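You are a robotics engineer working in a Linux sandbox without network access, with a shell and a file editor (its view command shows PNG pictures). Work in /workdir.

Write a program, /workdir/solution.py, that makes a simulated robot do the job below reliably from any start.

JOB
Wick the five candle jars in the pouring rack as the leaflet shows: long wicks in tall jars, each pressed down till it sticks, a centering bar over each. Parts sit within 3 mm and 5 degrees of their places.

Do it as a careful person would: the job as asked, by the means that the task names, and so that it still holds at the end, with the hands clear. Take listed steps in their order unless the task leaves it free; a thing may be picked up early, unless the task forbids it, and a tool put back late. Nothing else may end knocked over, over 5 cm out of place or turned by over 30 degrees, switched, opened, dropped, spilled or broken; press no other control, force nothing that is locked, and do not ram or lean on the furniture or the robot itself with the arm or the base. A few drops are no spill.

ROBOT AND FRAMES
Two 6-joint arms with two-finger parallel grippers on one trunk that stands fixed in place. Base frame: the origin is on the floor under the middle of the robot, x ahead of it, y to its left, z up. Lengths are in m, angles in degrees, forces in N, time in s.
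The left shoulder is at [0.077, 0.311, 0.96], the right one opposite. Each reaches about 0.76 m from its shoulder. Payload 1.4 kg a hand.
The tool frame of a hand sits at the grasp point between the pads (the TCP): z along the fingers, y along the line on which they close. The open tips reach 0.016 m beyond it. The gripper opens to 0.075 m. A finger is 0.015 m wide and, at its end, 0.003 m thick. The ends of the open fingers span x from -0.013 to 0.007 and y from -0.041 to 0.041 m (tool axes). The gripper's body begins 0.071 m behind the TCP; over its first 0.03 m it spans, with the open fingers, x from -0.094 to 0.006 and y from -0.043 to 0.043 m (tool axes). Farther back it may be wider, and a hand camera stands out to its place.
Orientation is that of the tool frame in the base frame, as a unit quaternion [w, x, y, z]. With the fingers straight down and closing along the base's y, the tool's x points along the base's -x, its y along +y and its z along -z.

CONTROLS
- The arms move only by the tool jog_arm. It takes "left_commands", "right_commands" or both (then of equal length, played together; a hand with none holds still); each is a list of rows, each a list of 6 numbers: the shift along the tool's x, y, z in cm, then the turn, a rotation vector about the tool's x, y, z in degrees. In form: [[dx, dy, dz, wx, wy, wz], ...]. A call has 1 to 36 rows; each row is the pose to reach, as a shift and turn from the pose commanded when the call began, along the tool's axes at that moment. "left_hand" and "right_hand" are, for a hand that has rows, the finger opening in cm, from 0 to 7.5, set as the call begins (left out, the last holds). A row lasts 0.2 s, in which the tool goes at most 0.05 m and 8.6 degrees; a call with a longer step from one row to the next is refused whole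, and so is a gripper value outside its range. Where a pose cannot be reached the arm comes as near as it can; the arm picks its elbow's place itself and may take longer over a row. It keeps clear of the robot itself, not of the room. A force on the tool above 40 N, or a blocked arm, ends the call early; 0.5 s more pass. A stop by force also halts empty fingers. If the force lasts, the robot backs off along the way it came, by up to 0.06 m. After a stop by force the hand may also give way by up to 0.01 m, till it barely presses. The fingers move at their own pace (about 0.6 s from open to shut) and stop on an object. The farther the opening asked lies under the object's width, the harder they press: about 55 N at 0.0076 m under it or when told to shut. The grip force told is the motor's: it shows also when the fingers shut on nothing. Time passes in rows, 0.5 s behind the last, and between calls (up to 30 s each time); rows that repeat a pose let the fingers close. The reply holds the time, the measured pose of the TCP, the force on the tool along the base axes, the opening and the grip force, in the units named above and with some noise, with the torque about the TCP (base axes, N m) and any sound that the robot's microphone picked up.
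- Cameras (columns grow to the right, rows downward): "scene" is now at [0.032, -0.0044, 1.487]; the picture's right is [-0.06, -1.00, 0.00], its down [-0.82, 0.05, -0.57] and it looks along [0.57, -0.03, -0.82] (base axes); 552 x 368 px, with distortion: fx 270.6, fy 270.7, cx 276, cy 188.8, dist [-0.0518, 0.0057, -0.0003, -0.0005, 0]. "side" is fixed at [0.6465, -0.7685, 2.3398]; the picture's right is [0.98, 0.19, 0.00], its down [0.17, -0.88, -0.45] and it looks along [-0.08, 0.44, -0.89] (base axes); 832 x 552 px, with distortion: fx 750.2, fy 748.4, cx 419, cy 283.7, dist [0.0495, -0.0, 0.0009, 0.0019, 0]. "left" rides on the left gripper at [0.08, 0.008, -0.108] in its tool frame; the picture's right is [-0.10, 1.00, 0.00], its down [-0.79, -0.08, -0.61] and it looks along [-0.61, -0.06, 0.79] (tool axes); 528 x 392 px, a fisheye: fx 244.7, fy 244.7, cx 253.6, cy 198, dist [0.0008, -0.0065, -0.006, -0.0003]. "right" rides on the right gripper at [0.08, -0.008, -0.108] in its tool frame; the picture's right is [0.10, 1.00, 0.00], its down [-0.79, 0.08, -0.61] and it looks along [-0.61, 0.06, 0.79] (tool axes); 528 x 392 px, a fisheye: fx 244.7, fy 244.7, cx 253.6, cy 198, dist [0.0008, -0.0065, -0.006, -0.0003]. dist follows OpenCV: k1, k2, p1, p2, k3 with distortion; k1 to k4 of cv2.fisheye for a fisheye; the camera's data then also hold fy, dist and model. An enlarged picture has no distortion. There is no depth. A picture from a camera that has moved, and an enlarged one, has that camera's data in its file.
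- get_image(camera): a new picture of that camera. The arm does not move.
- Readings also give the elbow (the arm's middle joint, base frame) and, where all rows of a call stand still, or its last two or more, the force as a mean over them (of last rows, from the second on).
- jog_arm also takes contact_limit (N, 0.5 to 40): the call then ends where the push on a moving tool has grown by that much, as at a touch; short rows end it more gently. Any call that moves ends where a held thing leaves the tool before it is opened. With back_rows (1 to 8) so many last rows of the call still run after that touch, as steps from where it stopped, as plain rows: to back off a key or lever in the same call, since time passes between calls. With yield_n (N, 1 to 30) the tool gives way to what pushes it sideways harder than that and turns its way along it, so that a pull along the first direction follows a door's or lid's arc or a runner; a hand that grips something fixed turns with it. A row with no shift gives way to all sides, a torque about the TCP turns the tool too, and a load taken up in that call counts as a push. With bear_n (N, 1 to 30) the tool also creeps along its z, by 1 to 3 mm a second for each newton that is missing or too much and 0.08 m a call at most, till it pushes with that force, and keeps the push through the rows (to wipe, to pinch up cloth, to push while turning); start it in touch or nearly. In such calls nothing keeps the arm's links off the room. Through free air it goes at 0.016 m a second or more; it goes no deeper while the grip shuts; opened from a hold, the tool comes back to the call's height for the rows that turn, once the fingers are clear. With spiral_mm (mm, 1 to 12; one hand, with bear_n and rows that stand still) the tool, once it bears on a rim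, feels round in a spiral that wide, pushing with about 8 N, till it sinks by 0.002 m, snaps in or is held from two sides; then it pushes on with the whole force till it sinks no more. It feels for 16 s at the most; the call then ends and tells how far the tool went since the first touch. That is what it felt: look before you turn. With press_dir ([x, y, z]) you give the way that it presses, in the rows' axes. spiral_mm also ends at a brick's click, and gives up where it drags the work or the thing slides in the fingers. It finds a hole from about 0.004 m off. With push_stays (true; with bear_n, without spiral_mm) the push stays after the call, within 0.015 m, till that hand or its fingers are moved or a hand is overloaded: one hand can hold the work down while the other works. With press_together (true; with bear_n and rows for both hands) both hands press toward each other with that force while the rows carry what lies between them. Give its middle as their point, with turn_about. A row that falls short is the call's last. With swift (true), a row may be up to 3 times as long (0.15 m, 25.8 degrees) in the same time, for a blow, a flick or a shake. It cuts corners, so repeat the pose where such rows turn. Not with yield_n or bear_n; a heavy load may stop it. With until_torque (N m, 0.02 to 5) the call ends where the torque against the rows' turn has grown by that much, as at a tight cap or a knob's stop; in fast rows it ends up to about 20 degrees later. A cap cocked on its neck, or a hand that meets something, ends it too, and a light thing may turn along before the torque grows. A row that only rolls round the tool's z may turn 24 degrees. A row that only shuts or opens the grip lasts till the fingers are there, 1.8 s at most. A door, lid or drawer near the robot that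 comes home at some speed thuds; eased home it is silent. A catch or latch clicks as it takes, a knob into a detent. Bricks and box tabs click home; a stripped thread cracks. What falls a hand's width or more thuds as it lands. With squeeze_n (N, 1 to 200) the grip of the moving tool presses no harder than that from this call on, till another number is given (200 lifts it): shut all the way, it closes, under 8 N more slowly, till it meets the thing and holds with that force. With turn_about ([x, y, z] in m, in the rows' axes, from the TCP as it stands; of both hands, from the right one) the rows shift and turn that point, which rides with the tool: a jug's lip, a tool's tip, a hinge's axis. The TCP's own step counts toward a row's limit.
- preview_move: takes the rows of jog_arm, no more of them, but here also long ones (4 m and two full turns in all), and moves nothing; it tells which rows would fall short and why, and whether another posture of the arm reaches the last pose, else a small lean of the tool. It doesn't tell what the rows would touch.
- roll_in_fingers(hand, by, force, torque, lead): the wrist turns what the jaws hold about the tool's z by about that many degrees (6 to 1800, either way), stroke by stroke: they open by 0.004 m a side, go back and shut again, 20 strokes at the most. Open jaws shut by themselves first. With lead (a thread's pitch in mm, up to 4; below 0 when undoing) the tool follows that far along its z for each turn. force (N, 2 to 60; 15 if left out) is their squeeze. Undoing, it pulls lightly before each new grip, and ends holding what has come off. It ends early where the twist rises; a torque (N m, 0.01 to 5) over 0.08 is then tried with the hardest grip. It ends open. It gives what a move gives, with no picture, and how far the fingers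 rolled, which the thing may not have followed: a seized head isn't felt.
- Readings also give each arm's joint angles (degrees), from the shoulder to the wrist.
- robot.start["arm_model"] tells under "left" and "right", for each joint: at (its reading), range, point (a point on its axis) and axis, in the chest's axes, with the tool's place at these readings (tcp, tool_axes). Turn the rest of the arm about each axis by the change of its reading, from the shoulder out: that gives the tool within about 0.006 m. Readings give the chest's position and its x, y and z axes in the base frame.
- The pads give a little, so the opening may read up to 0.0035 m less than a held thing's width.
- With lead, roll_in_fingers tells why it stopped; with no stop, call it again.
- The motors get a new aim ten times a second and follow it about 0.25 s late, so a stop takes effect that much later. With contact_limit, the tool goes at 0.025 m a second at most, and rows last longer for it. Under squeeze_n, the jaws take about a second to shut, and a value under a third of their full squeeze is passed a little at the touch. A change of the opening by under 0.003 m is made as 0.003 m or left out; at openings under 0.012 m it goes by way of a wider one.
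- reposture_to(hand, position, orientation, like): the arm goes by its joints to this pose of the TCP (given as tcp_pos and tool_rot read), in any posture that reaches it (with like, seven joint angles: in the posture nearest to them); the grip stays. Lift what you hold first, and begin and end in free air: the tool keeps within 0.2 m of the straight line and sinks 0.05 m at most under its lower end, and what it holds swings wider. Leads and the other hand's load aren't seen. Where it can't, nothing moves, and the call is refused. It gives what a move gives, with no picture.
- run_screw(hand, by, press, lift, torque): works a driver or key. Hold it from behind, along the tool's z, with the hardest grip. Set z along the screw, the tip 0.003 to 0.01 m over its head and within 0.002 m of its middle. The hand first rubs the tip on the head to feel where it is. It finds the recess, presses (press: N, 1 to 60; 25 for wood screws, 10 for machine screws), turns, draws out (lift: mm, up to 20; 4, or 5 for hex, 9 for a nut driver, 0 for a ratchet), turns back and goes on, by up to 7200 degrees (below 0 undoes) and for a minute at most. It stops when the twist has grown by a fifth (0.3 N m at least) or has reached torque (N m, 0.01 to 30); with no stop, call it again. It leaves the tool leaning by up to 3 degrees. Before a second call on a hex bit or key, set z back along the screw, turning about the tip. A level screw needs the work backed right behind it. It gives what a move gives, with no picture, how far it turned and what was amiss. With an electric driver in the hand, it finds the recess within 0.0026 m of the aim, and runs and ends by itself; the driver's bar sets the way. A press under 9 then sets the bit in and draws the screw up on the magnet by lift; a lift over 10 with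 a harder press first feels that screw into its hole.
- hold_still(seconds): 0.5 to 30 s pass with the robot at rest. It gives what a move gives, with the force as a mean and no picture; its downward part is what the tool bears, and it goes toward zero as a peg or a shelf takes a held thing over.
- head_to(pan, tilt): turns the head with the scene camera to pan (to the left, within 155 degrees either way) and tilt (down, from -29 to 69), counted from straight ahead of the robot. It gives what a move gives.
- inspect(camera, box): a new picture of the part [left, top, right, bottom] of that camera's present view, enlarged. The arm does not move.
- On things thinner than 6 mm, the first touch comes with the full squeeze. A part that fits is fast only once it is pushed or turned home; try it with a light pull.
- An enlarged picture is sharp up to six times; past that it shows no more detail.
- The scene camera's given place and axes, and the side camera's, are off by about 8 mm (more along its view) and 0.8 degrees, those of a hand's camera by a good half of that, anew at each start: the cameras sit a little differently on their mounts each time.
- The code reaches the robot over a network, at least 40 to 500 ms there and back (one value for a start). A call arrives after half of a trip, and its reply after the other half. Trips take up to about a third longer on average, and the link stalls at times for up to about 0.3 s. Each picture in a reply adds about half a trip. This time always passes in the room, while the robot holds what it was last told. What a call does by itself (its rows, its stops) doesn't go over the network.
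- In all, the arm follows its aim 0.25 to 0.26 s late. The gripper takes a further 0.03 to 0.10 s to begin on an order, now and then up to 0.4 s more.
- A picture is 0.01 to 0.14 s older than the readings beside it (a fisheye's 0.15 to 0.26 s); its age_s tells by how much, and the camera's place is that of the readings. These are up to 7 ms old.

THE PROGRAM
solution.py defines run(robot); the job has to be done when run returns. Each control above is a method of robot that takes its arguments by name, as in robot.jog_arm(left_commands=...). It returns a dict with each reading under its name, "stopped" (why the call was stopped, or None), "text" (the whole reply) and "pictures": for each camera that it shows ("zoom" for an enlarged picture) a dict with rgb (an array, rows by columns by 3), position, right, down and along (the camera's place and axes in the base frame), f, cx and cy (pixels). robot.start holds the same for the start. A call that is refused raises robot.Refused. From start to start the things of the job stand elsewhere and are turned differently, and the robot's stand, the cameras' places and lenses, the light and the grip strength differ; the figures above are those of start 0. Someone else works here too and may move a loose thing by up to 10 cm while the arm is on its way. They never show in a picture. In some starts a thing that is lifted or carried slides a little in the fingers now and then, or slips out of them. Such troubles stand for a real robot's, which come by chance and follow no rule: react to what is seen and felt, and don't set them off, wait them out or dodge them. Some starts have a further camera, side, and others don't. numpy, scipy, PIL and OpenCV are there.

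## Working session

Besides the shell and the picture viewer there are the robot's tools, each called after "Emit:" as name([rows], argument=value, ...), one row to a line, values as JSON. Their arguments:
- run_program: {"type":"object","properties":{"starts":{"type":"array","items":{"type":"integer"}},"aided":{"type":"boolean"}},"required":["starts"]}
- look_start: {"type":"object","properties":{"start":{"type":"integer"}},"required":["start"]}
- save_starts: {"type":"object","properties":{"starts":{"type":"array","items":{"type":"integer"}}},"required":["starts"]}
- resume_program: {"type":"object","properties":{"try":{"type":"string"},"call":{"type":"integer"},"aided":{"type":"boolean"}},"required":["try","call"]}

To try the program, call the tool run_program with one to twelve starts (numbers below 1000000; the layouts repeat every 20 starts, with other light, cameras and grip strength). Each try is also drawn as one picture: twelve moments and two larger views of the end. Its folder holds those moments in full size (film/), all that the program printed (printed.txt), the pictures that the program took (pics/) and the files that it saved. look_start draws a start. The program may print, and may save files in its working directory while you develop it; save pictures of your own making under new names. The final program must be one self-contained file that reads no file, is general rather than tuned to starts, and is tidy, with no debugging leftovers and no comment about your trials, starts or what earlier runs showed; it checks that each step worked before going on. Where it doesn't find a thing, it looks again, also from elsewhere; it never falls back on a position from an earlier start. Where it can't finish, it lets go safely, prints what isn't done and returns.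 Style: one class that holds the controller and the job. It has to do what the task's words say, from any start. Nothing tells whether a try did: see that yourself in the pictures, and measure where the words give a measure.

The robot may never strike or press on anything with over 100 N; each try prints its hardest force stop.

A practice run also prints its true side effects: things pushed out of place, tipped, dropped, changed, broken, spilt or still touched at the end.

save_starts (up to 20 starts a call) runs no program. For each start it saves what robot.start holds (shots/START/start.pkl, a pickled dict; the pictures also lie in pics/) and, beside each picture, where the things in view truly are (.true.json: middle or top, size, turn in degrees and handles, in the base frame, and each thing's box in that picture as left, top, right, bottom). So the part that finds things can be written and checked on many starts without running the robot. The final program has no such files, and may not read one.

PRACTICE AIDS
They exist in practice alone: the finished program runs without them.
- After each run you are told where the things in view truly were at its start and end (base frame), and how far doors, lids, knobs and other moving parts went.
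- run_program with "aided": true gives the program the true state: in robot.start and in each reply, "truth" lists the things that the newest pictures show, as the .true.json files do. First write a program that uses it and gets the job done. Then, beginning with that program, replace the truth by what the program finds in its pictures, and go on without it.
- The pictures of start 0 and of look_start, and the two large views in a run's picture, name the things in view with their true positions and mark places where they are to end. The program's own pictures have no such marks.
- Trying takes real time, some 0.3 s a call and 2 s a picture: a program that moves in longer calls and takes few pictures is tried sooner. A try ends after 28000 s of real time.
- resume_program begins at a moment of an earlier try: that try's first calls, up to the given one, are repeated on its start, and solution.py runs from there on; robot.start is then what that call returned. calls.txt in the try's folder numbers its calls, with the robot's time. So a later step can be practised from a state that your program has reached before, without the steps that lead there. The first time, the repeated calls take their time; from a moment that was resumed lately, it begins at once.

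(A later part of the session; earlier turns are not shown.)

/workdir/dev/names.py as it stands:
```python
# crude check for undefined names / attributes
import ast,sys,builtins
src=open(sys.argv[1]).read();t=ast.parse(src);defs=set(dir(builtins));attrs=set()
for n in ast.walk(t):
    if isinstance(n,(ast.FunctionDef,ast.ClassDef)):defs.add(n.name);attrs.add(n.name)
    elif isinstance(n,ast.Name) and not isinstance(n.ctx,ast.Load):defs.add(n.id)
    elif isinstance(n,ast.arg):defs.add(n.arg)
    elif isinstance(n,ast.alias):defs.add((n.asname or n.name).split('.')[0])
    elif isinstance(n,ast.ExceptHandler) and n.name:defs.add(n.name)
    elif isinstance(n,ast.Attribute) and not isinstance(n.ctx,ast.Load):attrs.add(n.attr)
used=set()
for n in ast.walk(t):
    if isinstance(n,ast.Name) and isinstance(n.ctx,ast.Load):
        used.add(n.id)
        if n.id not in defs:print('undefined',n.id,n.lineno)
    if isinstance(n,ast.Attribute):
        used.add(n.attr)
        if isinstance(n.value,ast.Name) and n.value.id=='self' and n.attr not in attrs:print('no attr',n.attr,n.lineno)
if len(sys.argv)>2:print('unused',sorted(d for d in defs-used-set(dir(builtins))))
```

```bash
cd /workdir && ls -la . src dev runs && wc -l src/*.py && cat dev/mk.sh && cat src/a_head.py
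```

```text
.:
total 184
drwxr-xr-x  9 agent agent  4096 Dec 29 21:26 .
drwxr-xr-x 22 root  root   4096 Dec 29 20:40 ..
drwxr-xr-x  2 agent agent  4096 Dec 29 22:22 dev
-rw-r--r--  1 agent agent 71660 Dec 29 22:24 main.py
drwxr-xr-x  2 agent agent  4096 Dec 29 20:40 pics
drwxr-xr-x 20 agent agent  4096 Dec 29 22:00 runs
drwxr-xr-x 22 agent agent  4096 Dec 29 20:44 shots
-rw-r--r--  1 agent agent 76389 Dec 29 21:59 solution.py
drwxr-xr-x  2 agent agent  4096 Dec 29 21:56 src
drwxr-xr-x  3 agent agent  4096 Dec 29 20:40 start0
drwxr-xr-x  2 agent agent  4096 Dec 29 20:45 v

dev:
total 495984
drwxr-xr-x 2 agent agent      4096 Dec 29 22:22 .
drwxr-xr-x 9 agent agent      4096 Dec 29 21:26 ..
-rw-r--r-- 1 agent agent    203737 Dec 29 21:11 005_start1.pkl
-rw-r--r-- 1 agent agent    188649 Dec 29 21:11 005_start14.pkl
-rw-r--r-- 1 agent agent    188649 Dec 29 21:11 005_start9.pkl
-rw-r--r-- 1 agent agent      2204 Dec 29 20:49 base.py
-rw-r--r-- 1 agent agent    609826 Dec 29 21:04 cal.pkl
-rw-r--r-- 1 agent agent  21318701 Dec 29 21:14 close.pkl
-rw-r--r-- 1 agent agent       976 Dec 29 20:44 dev_layouts.py
-rw-r--r-- 1 agent agent       687 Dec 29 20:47 e1.py
-rw-r--r-- 1 agent agent      1553 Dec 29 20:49 e2.py
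-rw-r--r-- 1 agent agent      1765 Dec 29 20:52 e3.py
-rw-r--r-- 1 agent agent      2556 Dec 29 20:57 ed.py
-rw-r--r-- 1 agent agent      4310 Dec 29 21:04 f1.py
-rw-r--r-- 1 agent agent      1096 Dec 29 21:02 f2.py
-rw-r--r-- 1 agent agent      1352 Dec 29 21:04 f3.py
-rw-r--r-- 1 agent agent      2143 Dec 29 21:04 f4.py
-rw-r--r-- 1 agent agent      1039 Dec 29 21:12 f5.py
-rw-r--r-- 1 agent agent      2881 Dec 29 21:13 f6.py
-rw-r--r-- 1 agent agent  75283911 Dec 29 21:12 fing.pkl
-rw-r--r-- 1 agent agent      3774 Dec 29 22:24 fitc.py
-rw-r--r-- 1 agent agent      1135 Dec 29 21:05 g1.py
-rw-r--r-- 1 agent agent      1660 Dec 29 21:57 h1.py
-rw-r--r-- 1 agent agent      1752 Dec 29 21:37 h2.py
-rw-r--r-- 1 agent agent      2406 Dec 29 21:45 h3.py
-rw-r--r-- 1 agent agent      1829 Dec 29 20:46 kin.py
-rw-r--r-- 1 agent agent      4543 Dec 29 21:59 log.py
-rwxr-xr-x 1 agent agent       238 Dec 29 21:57 mk.sh
-rw-r--r-- 1 agent agent      1071 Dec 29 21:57 names.py
-rw-r--r-- 1 agent agent       772 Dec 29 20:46 reach.py
-rw-r--r-- 1 agent agent       838 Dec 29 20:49 sheet.py
-rw-r--r-- 1 agent agent      2376 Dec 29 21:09 t1.py
-rw-r--r-- 1 agent agent      1274 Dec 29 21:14 t2.py
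-rw-r--r-- 1 agent agent      1693 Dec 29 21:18 t3.py
-rw-r--r-- 1 agent agent      1393 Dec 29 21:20 t4.py
-rw-r--r-- 1 agent agent       526 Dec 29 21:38 t5.py
-rw-r--r-- 1 agent agent      1115 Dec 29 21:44 t6.py
-rw-r--r-- 1 agent agent       903 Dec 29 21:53 t7.py
-rw-r--r-- 1 agent agent       829 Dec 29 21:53 t8.py
-rw-r--r-- 1 agent agent       741 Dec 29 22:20 t9.py
-rw-r--r-- 1 agent agent      1177 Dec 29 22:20 vw.py
-rw-r--r-- 1 agent agent       402 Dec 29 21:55 vx.py
-rw-r--r-- 1 agent agent       310 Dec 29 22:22 vz.py
-rw-r--r-- 1 agent agent 136635498 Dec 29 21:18 wide_005_start1.pkl
-rw-r--r-- 1 agent agent 136635498 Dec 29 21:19 wide_005_start14.pkl
-rw-r--r-- 1 agent agent 136635498 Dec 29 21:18 wide_005_start9.pkl

runs:
total 80
drwxr-xr-x 20 agent agent 4096 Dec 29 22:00 .
drwxr-xr-x  9 agent agent 4096 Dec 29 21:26 ..
drwxr-xr-x  4 agent agent 4096 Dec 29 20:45 002_start0
drwxr-xr-x  4 agent agent 4096 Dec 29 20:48 003_start0
drwxr-xr-x  4 agent agent 4096 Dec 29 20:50 004_start0
drwxr-xr-x  4 agent agent 4096 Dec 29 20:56 005_start1
drwxr-xr-x  4 agent agent 4096 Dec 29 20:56 005_start14
drwxr-xr-x  4 agent agent 4096 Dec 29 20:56 005_start9
drwxr-xr-x  5 agent agent 4096 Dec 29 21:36 006_start11
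drwxr-xr-x  5 agent agent 4096 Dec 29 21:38 007_start11
drwxr-xr-x  5 agent agent 4096 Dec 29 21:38 007_start13
drwxr-xr-x  5 agent agent 4096 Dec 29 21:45 008_start11
drwxr-xr-x  5 agent agent 4096 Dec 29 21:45 008_start13
drwxr-xr-x  5 agent agent 4096 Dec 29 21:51 009_start11
drwxr-xr-x  5 agent agent 4096 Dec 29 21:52 009_start13
drwxr-xr-x  5 agent agent 4096 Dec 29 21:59 010_start0
drwxr-xr-x  5 agent agent 4096 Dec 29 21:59 010_start11
drwxr-xr-x  5 agent agent 4096 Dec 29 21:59 010_start13
drwxr-xr-x  5 agent agent 4096 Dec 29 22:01 011_start0
drwxr-xr-x  5 agent agent 4096 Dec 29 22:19 011_start11

src:
total 92
drwxr-xr-x 2 agent agent  4096 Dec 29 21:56 .
drwxr-xr-x 9 agent agent  4096 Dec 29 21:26 ..
-rw-r--r-- 1 agent agent 22247 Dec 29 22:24 a_head.py
-rw-r--r-- 1 agent agent  5626 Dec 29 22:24 b_vision.py
-rw-r--r-- 1 agent agent 16484 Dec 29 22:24 c_filter.py
-rw-r--r-- 1 agent agent  2510 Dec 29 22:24 d_track.py
-rw-r--r-- 1 agent agent 11776 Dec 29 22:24 e_move.py
-rw-r--r-- 1 agent agent  5372 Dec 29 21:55 f_plan.py
-rw-r--r-- 1 agent agent  7645 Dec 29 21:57 g_handle.py
  478 src/a_head.py
  113 src/b_vision.py
  302 src/c_filter.py
   52 src/d_track.py
  210 src/e_move.py
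   93 src/f_plan.py
  155 src/g_handle.py
 1403 total
#!/bin/bash
# builds main.py from src; solution.py = main.py + optional dev hook
cd /workdir; cat src/[a-z]_*.py > main.py; if [ -n "$1" ]; then cat main.py "$@" > solution.py; fi
if [ -n "$1" ]; then python3 dev/names.py solution.py; fi
"""Wick five candle jars in the pouring rack: jars, then wicks, then centering bars.

One Kalman filter holds the reading errors of both arms, the mounts of the hand
cameras and the pose of every part. It is fed by fitting edge models of the parts
to enlarged hand-camera pictures. The filter's world frame is the base frame,
shifted so that the top of the work board lies exactly at z = BOARD.
"""
import itertools
import time
from types import SimpleNamespace

import cv2
import numpy as np
from scipy.ndimage import gaussian_filter1d
from scipy.spatial import ConvexHull, cKDTree
from scipy.spatial.transform import Rotation

HANDS = ("left", "right")
OTHER = {"left": "right", "right": "left"}
JOINTS = [0, 1, 3, 4, 5, 6]             # the six joints among the seven readings
UP = np.array([0.0, 0.0, 1.0])
MM = 0.001
DEG = np.pi / 180

# Sizes (m). Each part's origin is the middle of its foot (the board's, of its top), z up.
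BOARD, BOARD_THICKNESS, BOARD_HALF = 0.75, 0.011, (0.168, 0.378)
TABLE = BOARD - BOARD_THICKNESS
RACK_HALF = (0.195, 0.039)
RACK_PLATE, RACK_PITCH, RING_TOP = 0.008, 0.078, 0.02
RING_OUTER, RING_MOUTH, RING_INNER, RING_INNER_TOP = 0.0329, 0.0274, 0.0255, 0.018
JAR_RADIUS, JAR_WALL, JAR_FLOOR = 0.025, 0.0031, 0.009
RING_BEVEL, LIP_BEVEL, BASE_BEVEL, TIP_BEVEL = 0.0007, 0.0013, 0.002, 0.0008
RECESS_MOUTH, RECESS_RADIUS, RECESS_FLOOR = 0.0124, 0.0094, 0.006       # takes the wick's tab
JAR_HEIGHT = {"short": 0.048, "tall": 0.066}
JAR_WEIGHT = {"short": 1.0, "tall": 1.2}                                # N
WICK_HEIGHT = {"short": 0.074, "tall": 0.092}
WICK_RADIUS, TAB_RADIUS, TAB_THICKNESS = 0.0015, 0.009, 0.001
COLLAR_RADIUS, COLLAR_FOOT, COLLAR_TOP = 0.0026, 0.003, 0.006
BAR_HALF = (0.033, 0.008)
BAR_UNDERSIDE, BAR_TOP, BAR_HOLE = 0.005, 0.013, 0.0023
FOOT_INNER, FOOT_CHAMFER = 0.027, 0.001
LEAFLET_ORDER = ("short", "tall", "short", "tall", "short")

FAIR_FIT, SURE_FIT = 0.5, 0.75          # shares of a model's edges found in a picture
NUDGE, SLIDE = (2.5 * MM, 3 * DEG), (6 * MM, 10 * DEG)   # how far a part may move unnoticed
OPEN_BY = 0.014                         # the open fingers' room around a part
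PICK_RISE = 0.045                       # how far above a grip the hand waits and looks
STOP_COST = 2.5                         # of putting a part down on the way

# A finger in the tool frame, its pad at y = 0: the edges that its hand's camera sees, and
# sections (z, x of its back, thickness) from the tip to the root.
FINGER_OUTER_EDGE = np.array([(5.44, 2.83, 15), (5.71, 7.69, -13.3), (5.73, 22.55, -49)]) * MM
FINGER_BACK_EDGE = np.array([(-17.85, 0.06, 0), (-45.1, 1.88, -30)]) * MM
FINGER_TIP_EDGE = np.array([(4.25, 0.6, 16), (4.25, 1.4, 16)]) * MM
FINGER_SECTIONS = np.array([(16.3, -4, 3), (-13.3, -31, 8), (-34, -51, 17), (-49, -88, 23),
                            (-73, -94, 24)]) * MM

# An arm's share of the filter's state, and how well each entry is known at first.
OFFSET, SAG, BASE, TIP, MOUNT, PLAY = (slice(0, 6), slice(6, 10), slice(10, 16),
                                       slice(16, 19), slice(19, 25), slice(25, 31))
PLAY_SPREAD = np.array([0.5 * MM] * 3 + [0.1 * DEG] * 3)
ARM_SPREAD = np.r_[np.array([1, 1.2, 1.2, 3, 2.5, 3]) * DEG, np.array([0.8, 1.0, 1.6, 2]) * DEG,
                   [12 * MM] * 3, [0.3 * DEG] * 3, [0.6 * MM] * 3,
                   [4.5 * MM] * 3, [0.5 * DEG] * 3, PLAY_SPREAD]
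STIFFNESS = np.array([80, 80, 80, 12, 10, 10])          # of the joints, N m per radian
USUAL_SAG = np.array([2.3, -2.0, 5.5, 6.5]) * DEG       # per metre of lever


# ---------------------------------------------------------------- geometry

def unit(v):
    return v / np.maximum(np.linalg.norm(v, axis=-1, keepdims=True), 1e-12)


def turn(vector):
    """The rotation matrix of a rotation vector."""
    return cv2.Rodrigues(np.asarray(vector, float))[0]


def frame(position=(0, 0, 0), rotation=None):
    pose = np.eye(4)
    pose[:3, 3] = position
    if rotation is not None:
        pose[:3, :3] = rotation
    return pose


def inverse(pose):
    return frame(-pose[:3, :3].T @ pose[:3, 3], pose[:3, :3].T)


def carry(pose, points):
    return np.asarray(points) @ pose[..., :3, :3].swapaxes(-1, -2) + pose[..., None, :3, 3].squeeze(
        -2 if pose.ndim == 2 else ())


def nudged(pose, twist):
    """A pose shifted, and turned about its own origin, along its parent's axes."""
    return frame(pose[:3, 3] + twist[:3], turn(twist[3:]) @ pose[:3, :3])


def shifted(poses, shift):
    poses = poses.copy()
    poses[..., :3, 3] += shift
    return poses


def twist_between(start, end):
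    rotation = Rotation.from_matrix(end[:3, :3] @ start[:3, :3].T)
    return np.r_[end[:3, 3] - start[:3, 3], rotation.as_rotvec()]


def between(start, end, shift, angle):
    """Poses on the straight way from start to end, in steps no longer than given."""
    twist = twist_between(start, end)
    count = int(max(np.linalg.norm(twist[:3]) / shift, np.linalg.norm(twist[3:]) / angle)) + 1
    return [nudged(start, twist * step / count) for step in range(1, count + 1)]


def capped(vector, length):
    return vector * min(1, length / max(np.linalg.norm(vector), 1e-12))


def lever(arm):
    """Maps a twist about one point to the same motion about a point `arm` away."""
    matrix = np.eye(6)
    matrix[:3, 3:] = np.cross(np.eye(3), arm).T
    return matrix


def twice(rotation):
    return np.kron(np.eye(2), rotation)


def tilt_of(pose):
    return np.arccos(np.clip(pose[2, 2], -1, 1))


def yaw_of(pose):
    return np.arctan2(pose[1, 0], pose[0, 0])


def level_frame(position, yaw=0.0):
    return frame(position, turn(UP * yaw))


def tool_frame(position, heading, lean):
    """Fingers down, the camera looking along `heading`, the tips leaning that way by `lean`."""
    return frame(position, turn(UP * heading) @ turn([0, np.pi - lean, 0]))


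def convex(corners):
    """A convex solid as its corners and bounding planes."""
    corners = np.array(corners, float)
    return corners, np.unique(ConvexHull(corners).equations.round(6), axis=0)


def block(xs, ys, zs):
    return convex(list(itertools.product(xs, ys, zs)))


def finger(side):
    return [convex([(x, side * y, z) for z, back, thickness in pair
                    for x in (back, 0.006) for y in (0, thickness)])
            for pair in zip(FINGER_SECTIONS, FINGER_SECTIONS[1:])]


FINGERS = {side: finger(side) for side in (-1, 1)}
PALM = [block((-0.094, 0.006), (-0.05, 0.05), (-0.101, -0.071)),
        block((-0.094, -0.010), (-0.036, 0.036), (-0.27, -0.101))]
CAMERA_BODY = [block((0.072, 0.106), (-0.022, 0.022), (-0.134, -0.100)),
               block((-0.02, 0.08), (-0.014, 0.014), (-0.126, -0.108))]
BAR_BODY = block((-BAR_HALF[0], BAR_HALF[0]), (-BAR_HALF[1], BAR_HALF[1]), (BAR_UNDERSIDE, BAR_TOP))
BOARD_BODY = block((-BOARD_HALF[0], BOARD_HALF[0]), (-BOARD_HALF[1], BOARD_HALF[1]),
                   (-BOARD_THICKNESS, 0))
# Balls (x, y, z, radius) in the tool frame that cover a hand.
HAND_BALLS = np.array([(-0.01, 0, -0.015, 0.05), (-0.044, 0, -0.085, 0.08), (0.03, 0, -0.117, 0.03),
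                       (0.09, 0, -0.117, 0.035), (-0.044, 0, -0.17, 0.055)])


def hand_solids(opening, camera=True):
    """The hand as (solid, its shift in the tool frame)."""
    solids = [(solid, np.array([0, side * opening / 2, 0]))
              for side in (-1, 1) for solid in FINGERS[side]]
    return solids + [(solid, np.zeros(3)) for solid in PALM + (CAMERA_BODY if camera else [])]


def hand_gaps(tools, opening, points, most=0.02):
    """How far, up to `most`, each of a stack of tool poses keeps the hand from the points."""
    gaps = np.full(len(tools), most)
    if len(tools) and len(points):
        points = points[cKDTree(tools[:, :3, 3]).query(points)[0] < 0.25]
        local = ((points - tools[:, None, :3, 3]) @ tools[:, :3, :3]).astype(np.float32)
        which, near = np.nonzero(np.abs(local[..., 1]) < max(0.05, opening / 2 + 0.025) + most)
        local = local[which, near]
        for (corners, planes), shift in hand_solids(opening):
            boxed = ((local > corners.min(0) + shift - most)
                     & (local < corners.max(0) + shift + most)).all(1)
            outside = ((local[boxed] - shift) @ planes[:, :3].T + planes[:, 3]).max(1)
            np.minimum.at(gaps, which[boxed], outside)
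    return gaps


def hand_corners(opening):
    return np.vstack([corners + shift for (corners, _), shift in hand_solids(opening)])


def hidden_by_solid(eye, points, planes, margin):
    """Which sight lines pass through a convex solid grown by `margin`."""
    start = planes[:, :3] @ eye + planes[:, 3] - margin
    rate = (points - eye) @ planes[:, :3].T
    rate[np.abs(rate) < 1e-12] = 1e-12
    crossing = -start / rate
    enter = np.where(rate < 0, crossing, 0).max(1)
    leave = np.where(rate > 0, crossing, 1).min(1)
    return np.maximum(enter, 0) < np.minimum(leave, 1)


def hidden_by_tube(eye, points, inner, outer, low, high):
    """Which sight lines pass through the wall of an upright tube."""
    ray = points - eye
    rise = np.where(np.abs(ray[:, 2]) < 1e-9, 1e-9, ray[:, 2])
    ends = np.sort([(low - eye[2]) / rise, (high - eye[2]) / rise], axis=0)
    enter, leave = np.maximum(ends[0], 0), np.minimum(ends[1], 1)
    flat = ray[:, :2]
    nearest = np.clip(-(flat @ eye[:2]) / np.maximum((flat ** 2).sum(1), 1e-12), enter, leave)
    near, first, last = (np.linalg.norm(eye[:2] + t[:, None] * flat, axis=1)
                         for t in (nearest, enter, leave))
    return (enter < leave) & (near < outer) & (np.maximum(first, last) > inner)


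def hidden_by_part(part, eye, points, own):
    """Which points (in the part's frame) the part hides; `own` for points on its own edges."""
    grow = -0.9 * MM if own else 0.7 * MM
    if part.kind == "jar":
        top = part.height + (-0.6 * MM if own else grow)
        return (hidden_by_tube(eye, points, JAR_RADIUS - JAR_WALL - grow, JAR_RADIUS + grow, MM, top)
                | hidden_by_tube(eye, points, -1, JAR_RADIUS + grow, MM, RECESS_FLOOR - MM))
    if part.kind == "wick":
        return hidden_by_tube(eye, points, -1, WICK_RADIUS + grow, 0, part.height + grow)
    if part.kind == "bar":
        return hidden_by_solid(eye, points, BAR_BODY[1], -0.3 * MM if own else grow)
    if part.kind == "board":
        return hidden_by_solid(eye, points, BOARD_BODY[1], -3 * MM)
    walls = ((RING_INNER, RING_INNER_TOP), (RING_MOUTH, RING_TOP))
    return np.any([hidden_by_tube(eye - seat, points - seat, inner - grow, RING_OUTER + grow, MM, top + grow / 2)
                   for seat in map(ring_seat, range(5)) for inner, top in walls], axis=0)


def ring_seat(index):
    return np.array([(index - 2) * RACK_PITCH, 0, 0])


# ---------------------------------------------------------------- edge models
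# A row is a point, its tangent, the radius of the rounding whose outline is seen
# there, and two directions: the edge shows if the eye lies towards either of them.

def circle_edge(radius, z, count, rounding=0.0, outward=0.0, upward=1.0, middle=(0, 0, 0)):
    angle = (np.arange(count) + 0.5) * 2 * np.pi / count
    radial = np.c_[np.cos(angle), np.sin(angle), 0 * angle]
    facing = outward * radial + upward * UP
    return np.c_[middle + radius * radial + z * UP, np.cross(UP, radial),
                 np.full(count, rounding), facing, facing]


def line_edge(start, end, count, rounding=0.0, faces=((0, 0, 0), (0, 0, 0))):
    start, end = np.array(start, float), np.array(end, float)
    points = start + np.outer((np.arange(count) + 0.5) / count, end - start)
    return np.c_[points, np.tile(np.r_[unit(end - start), rounding, faces[0], faces[1]], (count, 1))]


def rod_edges(radius, low, high, count):
    return [line_edge(UP * low, UP * high, count, side * radius) for side in (-1, 1)]


def block_edges(low, high, spacing):
    low, high, axes, edges = np.array(low), np.array(high), np.eye(3), []
    for a, b, c in ((0, 1, 2), (1, 2, 0), (2, 0, 1)):
        for i, j in itertools.product((0, 1), repeat=2):
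            start = low + (high - low) * (axes[b] * i + axes[c] * j)
            length = high[a] - low[a]
            edges.append(line_edge(start, start + axes[a] * length, max(2, round(length / spacing)),
                                   faces=(axes[b] * (2 * i - 1), axes[c] * (2 * j - 1))))
    return edges


def rack_edges():
    edges = block_edges((-RACK_HALF[0], -RACK_HALF[1], 0), (*RACK_HALF, RACK_PLATE), 0.012)
    edges = [edge for edge in edges if edge[0, 2] > RACK_PLATE - 1e-6]
    for seat in map(ring_seat, range(5)):
        edges += [circle_edge(RING_OUTER - RING_BEVEL, RING_TOP - RING_BEVEL, 44, -RING_BEVEL, middle=seat),
                  circle_edge(RING_MOUTH, RING_TOP, 24, middle=seat),
                  circle_edge(RING_INNER, RING_INNER_TOP, 44, outward=-1, upward=1, middle=seat),
                  circle_edge(RING_INNER, RACK_PLATE, 24, outward=-1, upward=-0.25, middle=seat)]
    return edges


def board_edges():
    return block_edges(BOARD_BODY[0].min(0), BOARD_BODY[0].max(0), 0.006)


def jar_edges(height):
    inner, lip, foot = JAR_RADIUS - JAR_WALL, LIP_BEVEL, BASE_BEVEL
    return [circle_edge(JAR_RADIUS - lip, height - lip, 80, -lip, outward=-1, upward=0.1),
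            circle_edge(inner + lip, height - lip, 80, lip, outward=1, upward=0.1),
            circle_edge(inner, JAR_FLOOR, 36, outward=-1, upward=0),
            circle_edge(RECESS_MOUTH, JAR_FLOOR, 24),
            circle_edge(RECESS_RADIUS, RECESS_FLOOR, 16),
            circle_edge(JAR_RADIUS - foot, foot, 40, -foot, outward=1, upward=0),
            circle_edge(JAR_RADIUS - foot, foot, 40, foot, outward=-1, upward=-0.1),
            *rod_edges(JAR_RADIUS, 0.002, height - 0.002, 14)]


def wick_edges(height):
    return [circle_edge(TAB_RADIUS, TAB_THICKNESS, 48, outward=-1, upward=0),
            circle_edge(TAB_RADIUS, TAB_THICKNESS / 2, 48, outward=1, upward=0),
            circle_edge(WICK_RADIUS - TIP_BEVEL, height - TIP_BEVEL, 20, -TIP_BEVEL, outward=-1, upward=0),
            *rod_edges(COLLAR_RADIUS, COLLAR_FOOT, COLLAR_TOP, 3),
            *rod_edges(WICK_RADIUS, COLLAR_TOP + 0.002, height - 0.001, 26)]


def bar_edges():
    (length, width), cut = BAR_HALF, FOOT_CHAMFER
    edges = block_edges((-length, -width, BAR_UNDERSIDE), (length, width, BAR_TOP), 0.0025)
    for low, high in ((-length, -FOOT_INNER), (FOOT_INNER, length)):
        sides = block_edges((low, -width, cut), (high, width, BAR_UNDERSIDE), 0.0033)
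        sole = block_edges((low + cut, cut - width, 0), (high - cut, width - cut, cut), 0.0033)
        edges += [edge for edge in sides if edge[0, 2] < BAR_UNDERSIDE - 1e-6]
        edges += [np.c_[edge[:, :7], np.tile(-UP, (len(edge), 2))] for edge in sole if edge[0, 2] < 1e-6]
    return edges + [circle_edge(BAR_HOLE, BAR_TOP, 20),
                    circle_edge(BAR_HOLE, BAR_UNDERSIDE, 20, upward=-1)]


def numbered(edges):
    """Edges as one table, each row ending in the number of its edge."""
    return np.vstack([np.c_[edge, np.full(len(edge), number)] for number, edge in enumerate(edges)])


RING_ZONE = circle_edge(RING_OUTER + 0.012, 0, 12)[:, :3]


def finger_edges(opening):
    edges = []
    for side in (-1, 1):
        for line, count in ((FINGER_OUTER_EDGE, 20), (FINGER_BACK_EDGE, 16), (FINGER_TIP_EDGE, 3)):
            line = (line + [0, opening / 2, 0]) * [1, side, 1]
            edges += [line_edge(start + 0.08 * (end - start), end - 0.08 * (end - start), count)
                      for start, end in zip(line, line[1:])]
    return edges


def outline(edges, eye):
    """Where the edges are seen from `eye`, and which of them face it."""
    middle, tangent, rounding = edges[:, :3], edges[:, 3:6], edges[:, 6:7]
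    sight = middle - eye
    facing = np.minimum((sight * edges[:, 7:10]).sum(1), (sight * edges[:, 10:13]).sum(1)) <= 0
    across = sight - tangent * (sight * tangent).sum(1, keepdims=True)
    sine = np.minimum(np.abs(rounding) / np.linalg.norm(across, axis=1, keepdims=True), 0.99)
    across = unit(across)
    points = (middle + rounding * np.sqrt(1 - sine ** 2) * np.cross(tangent, across)
              - np.abs(rounding) * sine * across)
    return points, facing


def surface_points(kind, height):
    """Points on a part's surface, for keeping clear of it."""
    if kind == "jar":
        rings = [circle_edge(JAR_RADIUS, z, 24) for z in np.linspace(0, height, 6)]
    elif kind == "wick":
        rings = [circle_edge(TAB_RADIUS, 0, 8), line_edge((0, 0, 0), UP * (height + 0.003), 16)]
    elif kind == "bar":
        rings = block_edges((-BAR_HALF[0], -BAR_HALF[1], 0), (*BAR_HALF, BAR_TOP), 0.008)
    elif kind == "board":
        rings = [edge for edge in board_edges() if edge[0, 2] > -1e-6]
    else:
        rings = [circle_edge(RING_OUTER, height, 24, middle=ring_seat(k)) for k in range(5)]
        rings += block_edges((-RACK_HALF[0], -RACK_HALF[1], 0), (*RACK_HALF, RACK_PLATE), 0.015)
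    return np.vstack(rings)[:, :3]


def new_part(kind, size=None):
    height = {"jar": JAR_HEIGHT.get(size), "wick": WICK_HEIGHT.get(size),
              "bar": BAR_TOP, "rack": RING_TOP, "board": 0.0}[kind]
    edges = {"jar": lambda: jar_edges(height), "wick": lambda: wick_edges(height),
             "bar": bar_edges, "rack": rack_edges, "board": board_edges}[kind]()
    part = SimpleNamespace(kind=kind, size=size, height=height, edges=numbered(edges),
                           skin=surface_points(kind, height), pose=np.eye(4), parent=None,
                           states=None, name=f"{size} {kind}" if size else kind,
                           weight=JAR_WEIGHT[size] if kind == "jar" else 0.0)
    part.grips = grips(part) if kind in ("jar", "wick", "bar") else []
    return part


def symmetries(part):
    """Turns about a part's axis that leave it looking the same."""
    count = 2 if part.kind == "bar" else 24
    return np.array([level_frame((0, 0, 0), 2 * np.pi * k / count) for k in range(count)])


def grips(part):
    """Ways to hold a part: the tool's pose in the part's frame, the width held and a cost."""
    if part.kind == "jar":
        spots = [(UP * (part.height - depth), 0, 2 * JAR_RADIUS, 0.004, cost)
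                 for depth, cost in ((0.014, 0), (0.008, 0.5))]
    elif part.kind == "wick":
        spots = [(UP * (part.height - depth), 0, 2 * WICK_RADIUS, along, cost)
                 for depth, along, cost in ((0.011, 0.005, 0), (0.012, 0.0135, 1.5), (0.03, 0.013, 2))]
    else:
        middle = (BAR_UNDERSIDE + BAR_TOP) / 2
        spots = [((x, 0, middle), heading, width, along, cost + extra)
                 for x, heading, width, cost in ((0, 0, 2 * BAR_HALF[1], 0), (-0.013, 0, 2 * BAR_HALF[1], 0.8),
                                                 (0.013, 0, 2 * BAR_HALF[1], 0.8),
                                                 (0, np.pi / 2, 2 * BAR_HALF[0], 0.4))
                 for along, extra in ((0.0100, 0), (0.0125, 0.3), (0.0145, 0.8))]
    ways = []
    for point, heading, width, along, cost in spots:
        pad = frame([(0.016 - along) / 3, 0, -along])
        tools = np.array([tool_frame(point, heading, lean) @ pad
                          for lean in np.arange(-180, 180, 5) * DEG])
        tools = tools[hand_gaps(tools, width + 0.012, part.skin) > 0.004]
        ways.append(SimpleNamespace(tools=tools, width=width, cost=cost))
    return ways


# ---------------------------------------------------------------- arm kinematics

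def arm_geometry(start, hand):
    """The joints' axes in the base frame, with the arm stretched ahead at right angles."""
    model = start["arm_model"][hand]
    chest = frame(start["chest position"], np.array(start["chest axes"]).T)
    tool = frame(model["tcp"], Rotation.from_matrix(np.array(model["tool_axes"]).T).as_matrix())
    arm = SimpleNamespace(zero=np.radians(model["at"])[JOINTS], tool=chest @ tool,
                          limits=np.radians(model["range"])[JOINTS],
                          points=carry(chest, np.array(model["point"])[JOINTS]),
                          axes=unit(np.array(model["axis"])[JOINTS] @ chest[:3, :3].T))
    zero = np.radians([0, 0, 90, 0, 90, 0])
    arm.tool, arm.points, arm.axes = forward(arm, zero)
    arm.zero = zero
    return arm


def forward(arm, joints):
    """The tool's pose, and a point and the direction of each joint's axis."""
    moved, points, axes = np.eye(4), [], []
    for point, axis, angle in zip(arm.points, arm.axes, joints - arm.zero):
        points.append(carry(moved, point))
        axes.append(moved[:3, :3] @ axis)
        rotation = turn(axis * angle)
        moved = moved @ frame(point - rotation @ point, rotation)
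    return moved @ arm.tool, np.array(points), np.array(axes)


def backward(arm, poses):
    """Joint angles (elbow up) for a stack of tool poses, and how far the elbow is bent."""
    points = arm.points
    wrist_home = np.array([points[4, 0], points[0, 1], points[5, 2]])
    wrist = poses[:, :3, :3] @ carry(inverse(arm.tool), wrist_home) + poses[:, :3, 3]
    swing = np.arctan2(wrist[:, 1] - points[0, 1], wrist[:, 0] - points[0, 0])
    unswing = Rotation.from_rotvec(-np.outer(swing, UP)).as_matrix()
    change = unswing @ poses[:, :3, :3] @ arm.tool[:3, :3].T
    pitch = np.arctan2(-change[:, 2, 0], change[:, 0, 0])
    pitch = np.where(pitch < -np.pi / 2, pitch + 2 * np.pi, pitch)
    side = np.arcsin(np.clip(change[:, 1, 0], -1, 1))
    roll = np.arctan2(-change[:, 1, 2], change[:, 1, 1])
    flat = points[:, 0] + 1j * points[:, 2]
    upper, lower = flat[2] - flat[1], flat[3] - flat[2]
    radius = np.hypot(*(wrist[:, :2] - points[0, :2]).T)
    span = (points[0, 0] + radius + 1j * wrist[:, 2] - flat[1]
            - (wrist_home[0] + 1j * wrist_home[2] - flat[3]) * np.exp(-1j * pitch))
    cosine = (abs(span) ** 2 - abs(upper) ** 2 - abs(lower) ** 2) / (2 * abs(upper) * abs(lower))
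    bend = np.arccos(np.clip(cosine, -1, 1))
    elbow = bend + np.angle(lower / upper)
    shoulder = np.angle((upper + lower * np.exp(-1j * elbow)) / span)
    signs = np.sign(arm.axes[range(6), [2, 1, 1, 1, 2, 0]])
    joints = arm.zero + signs * np.c_[swing, shoulder, elbow, pitch - shoulder - elbow, side, roll]
    return joints, bend
```

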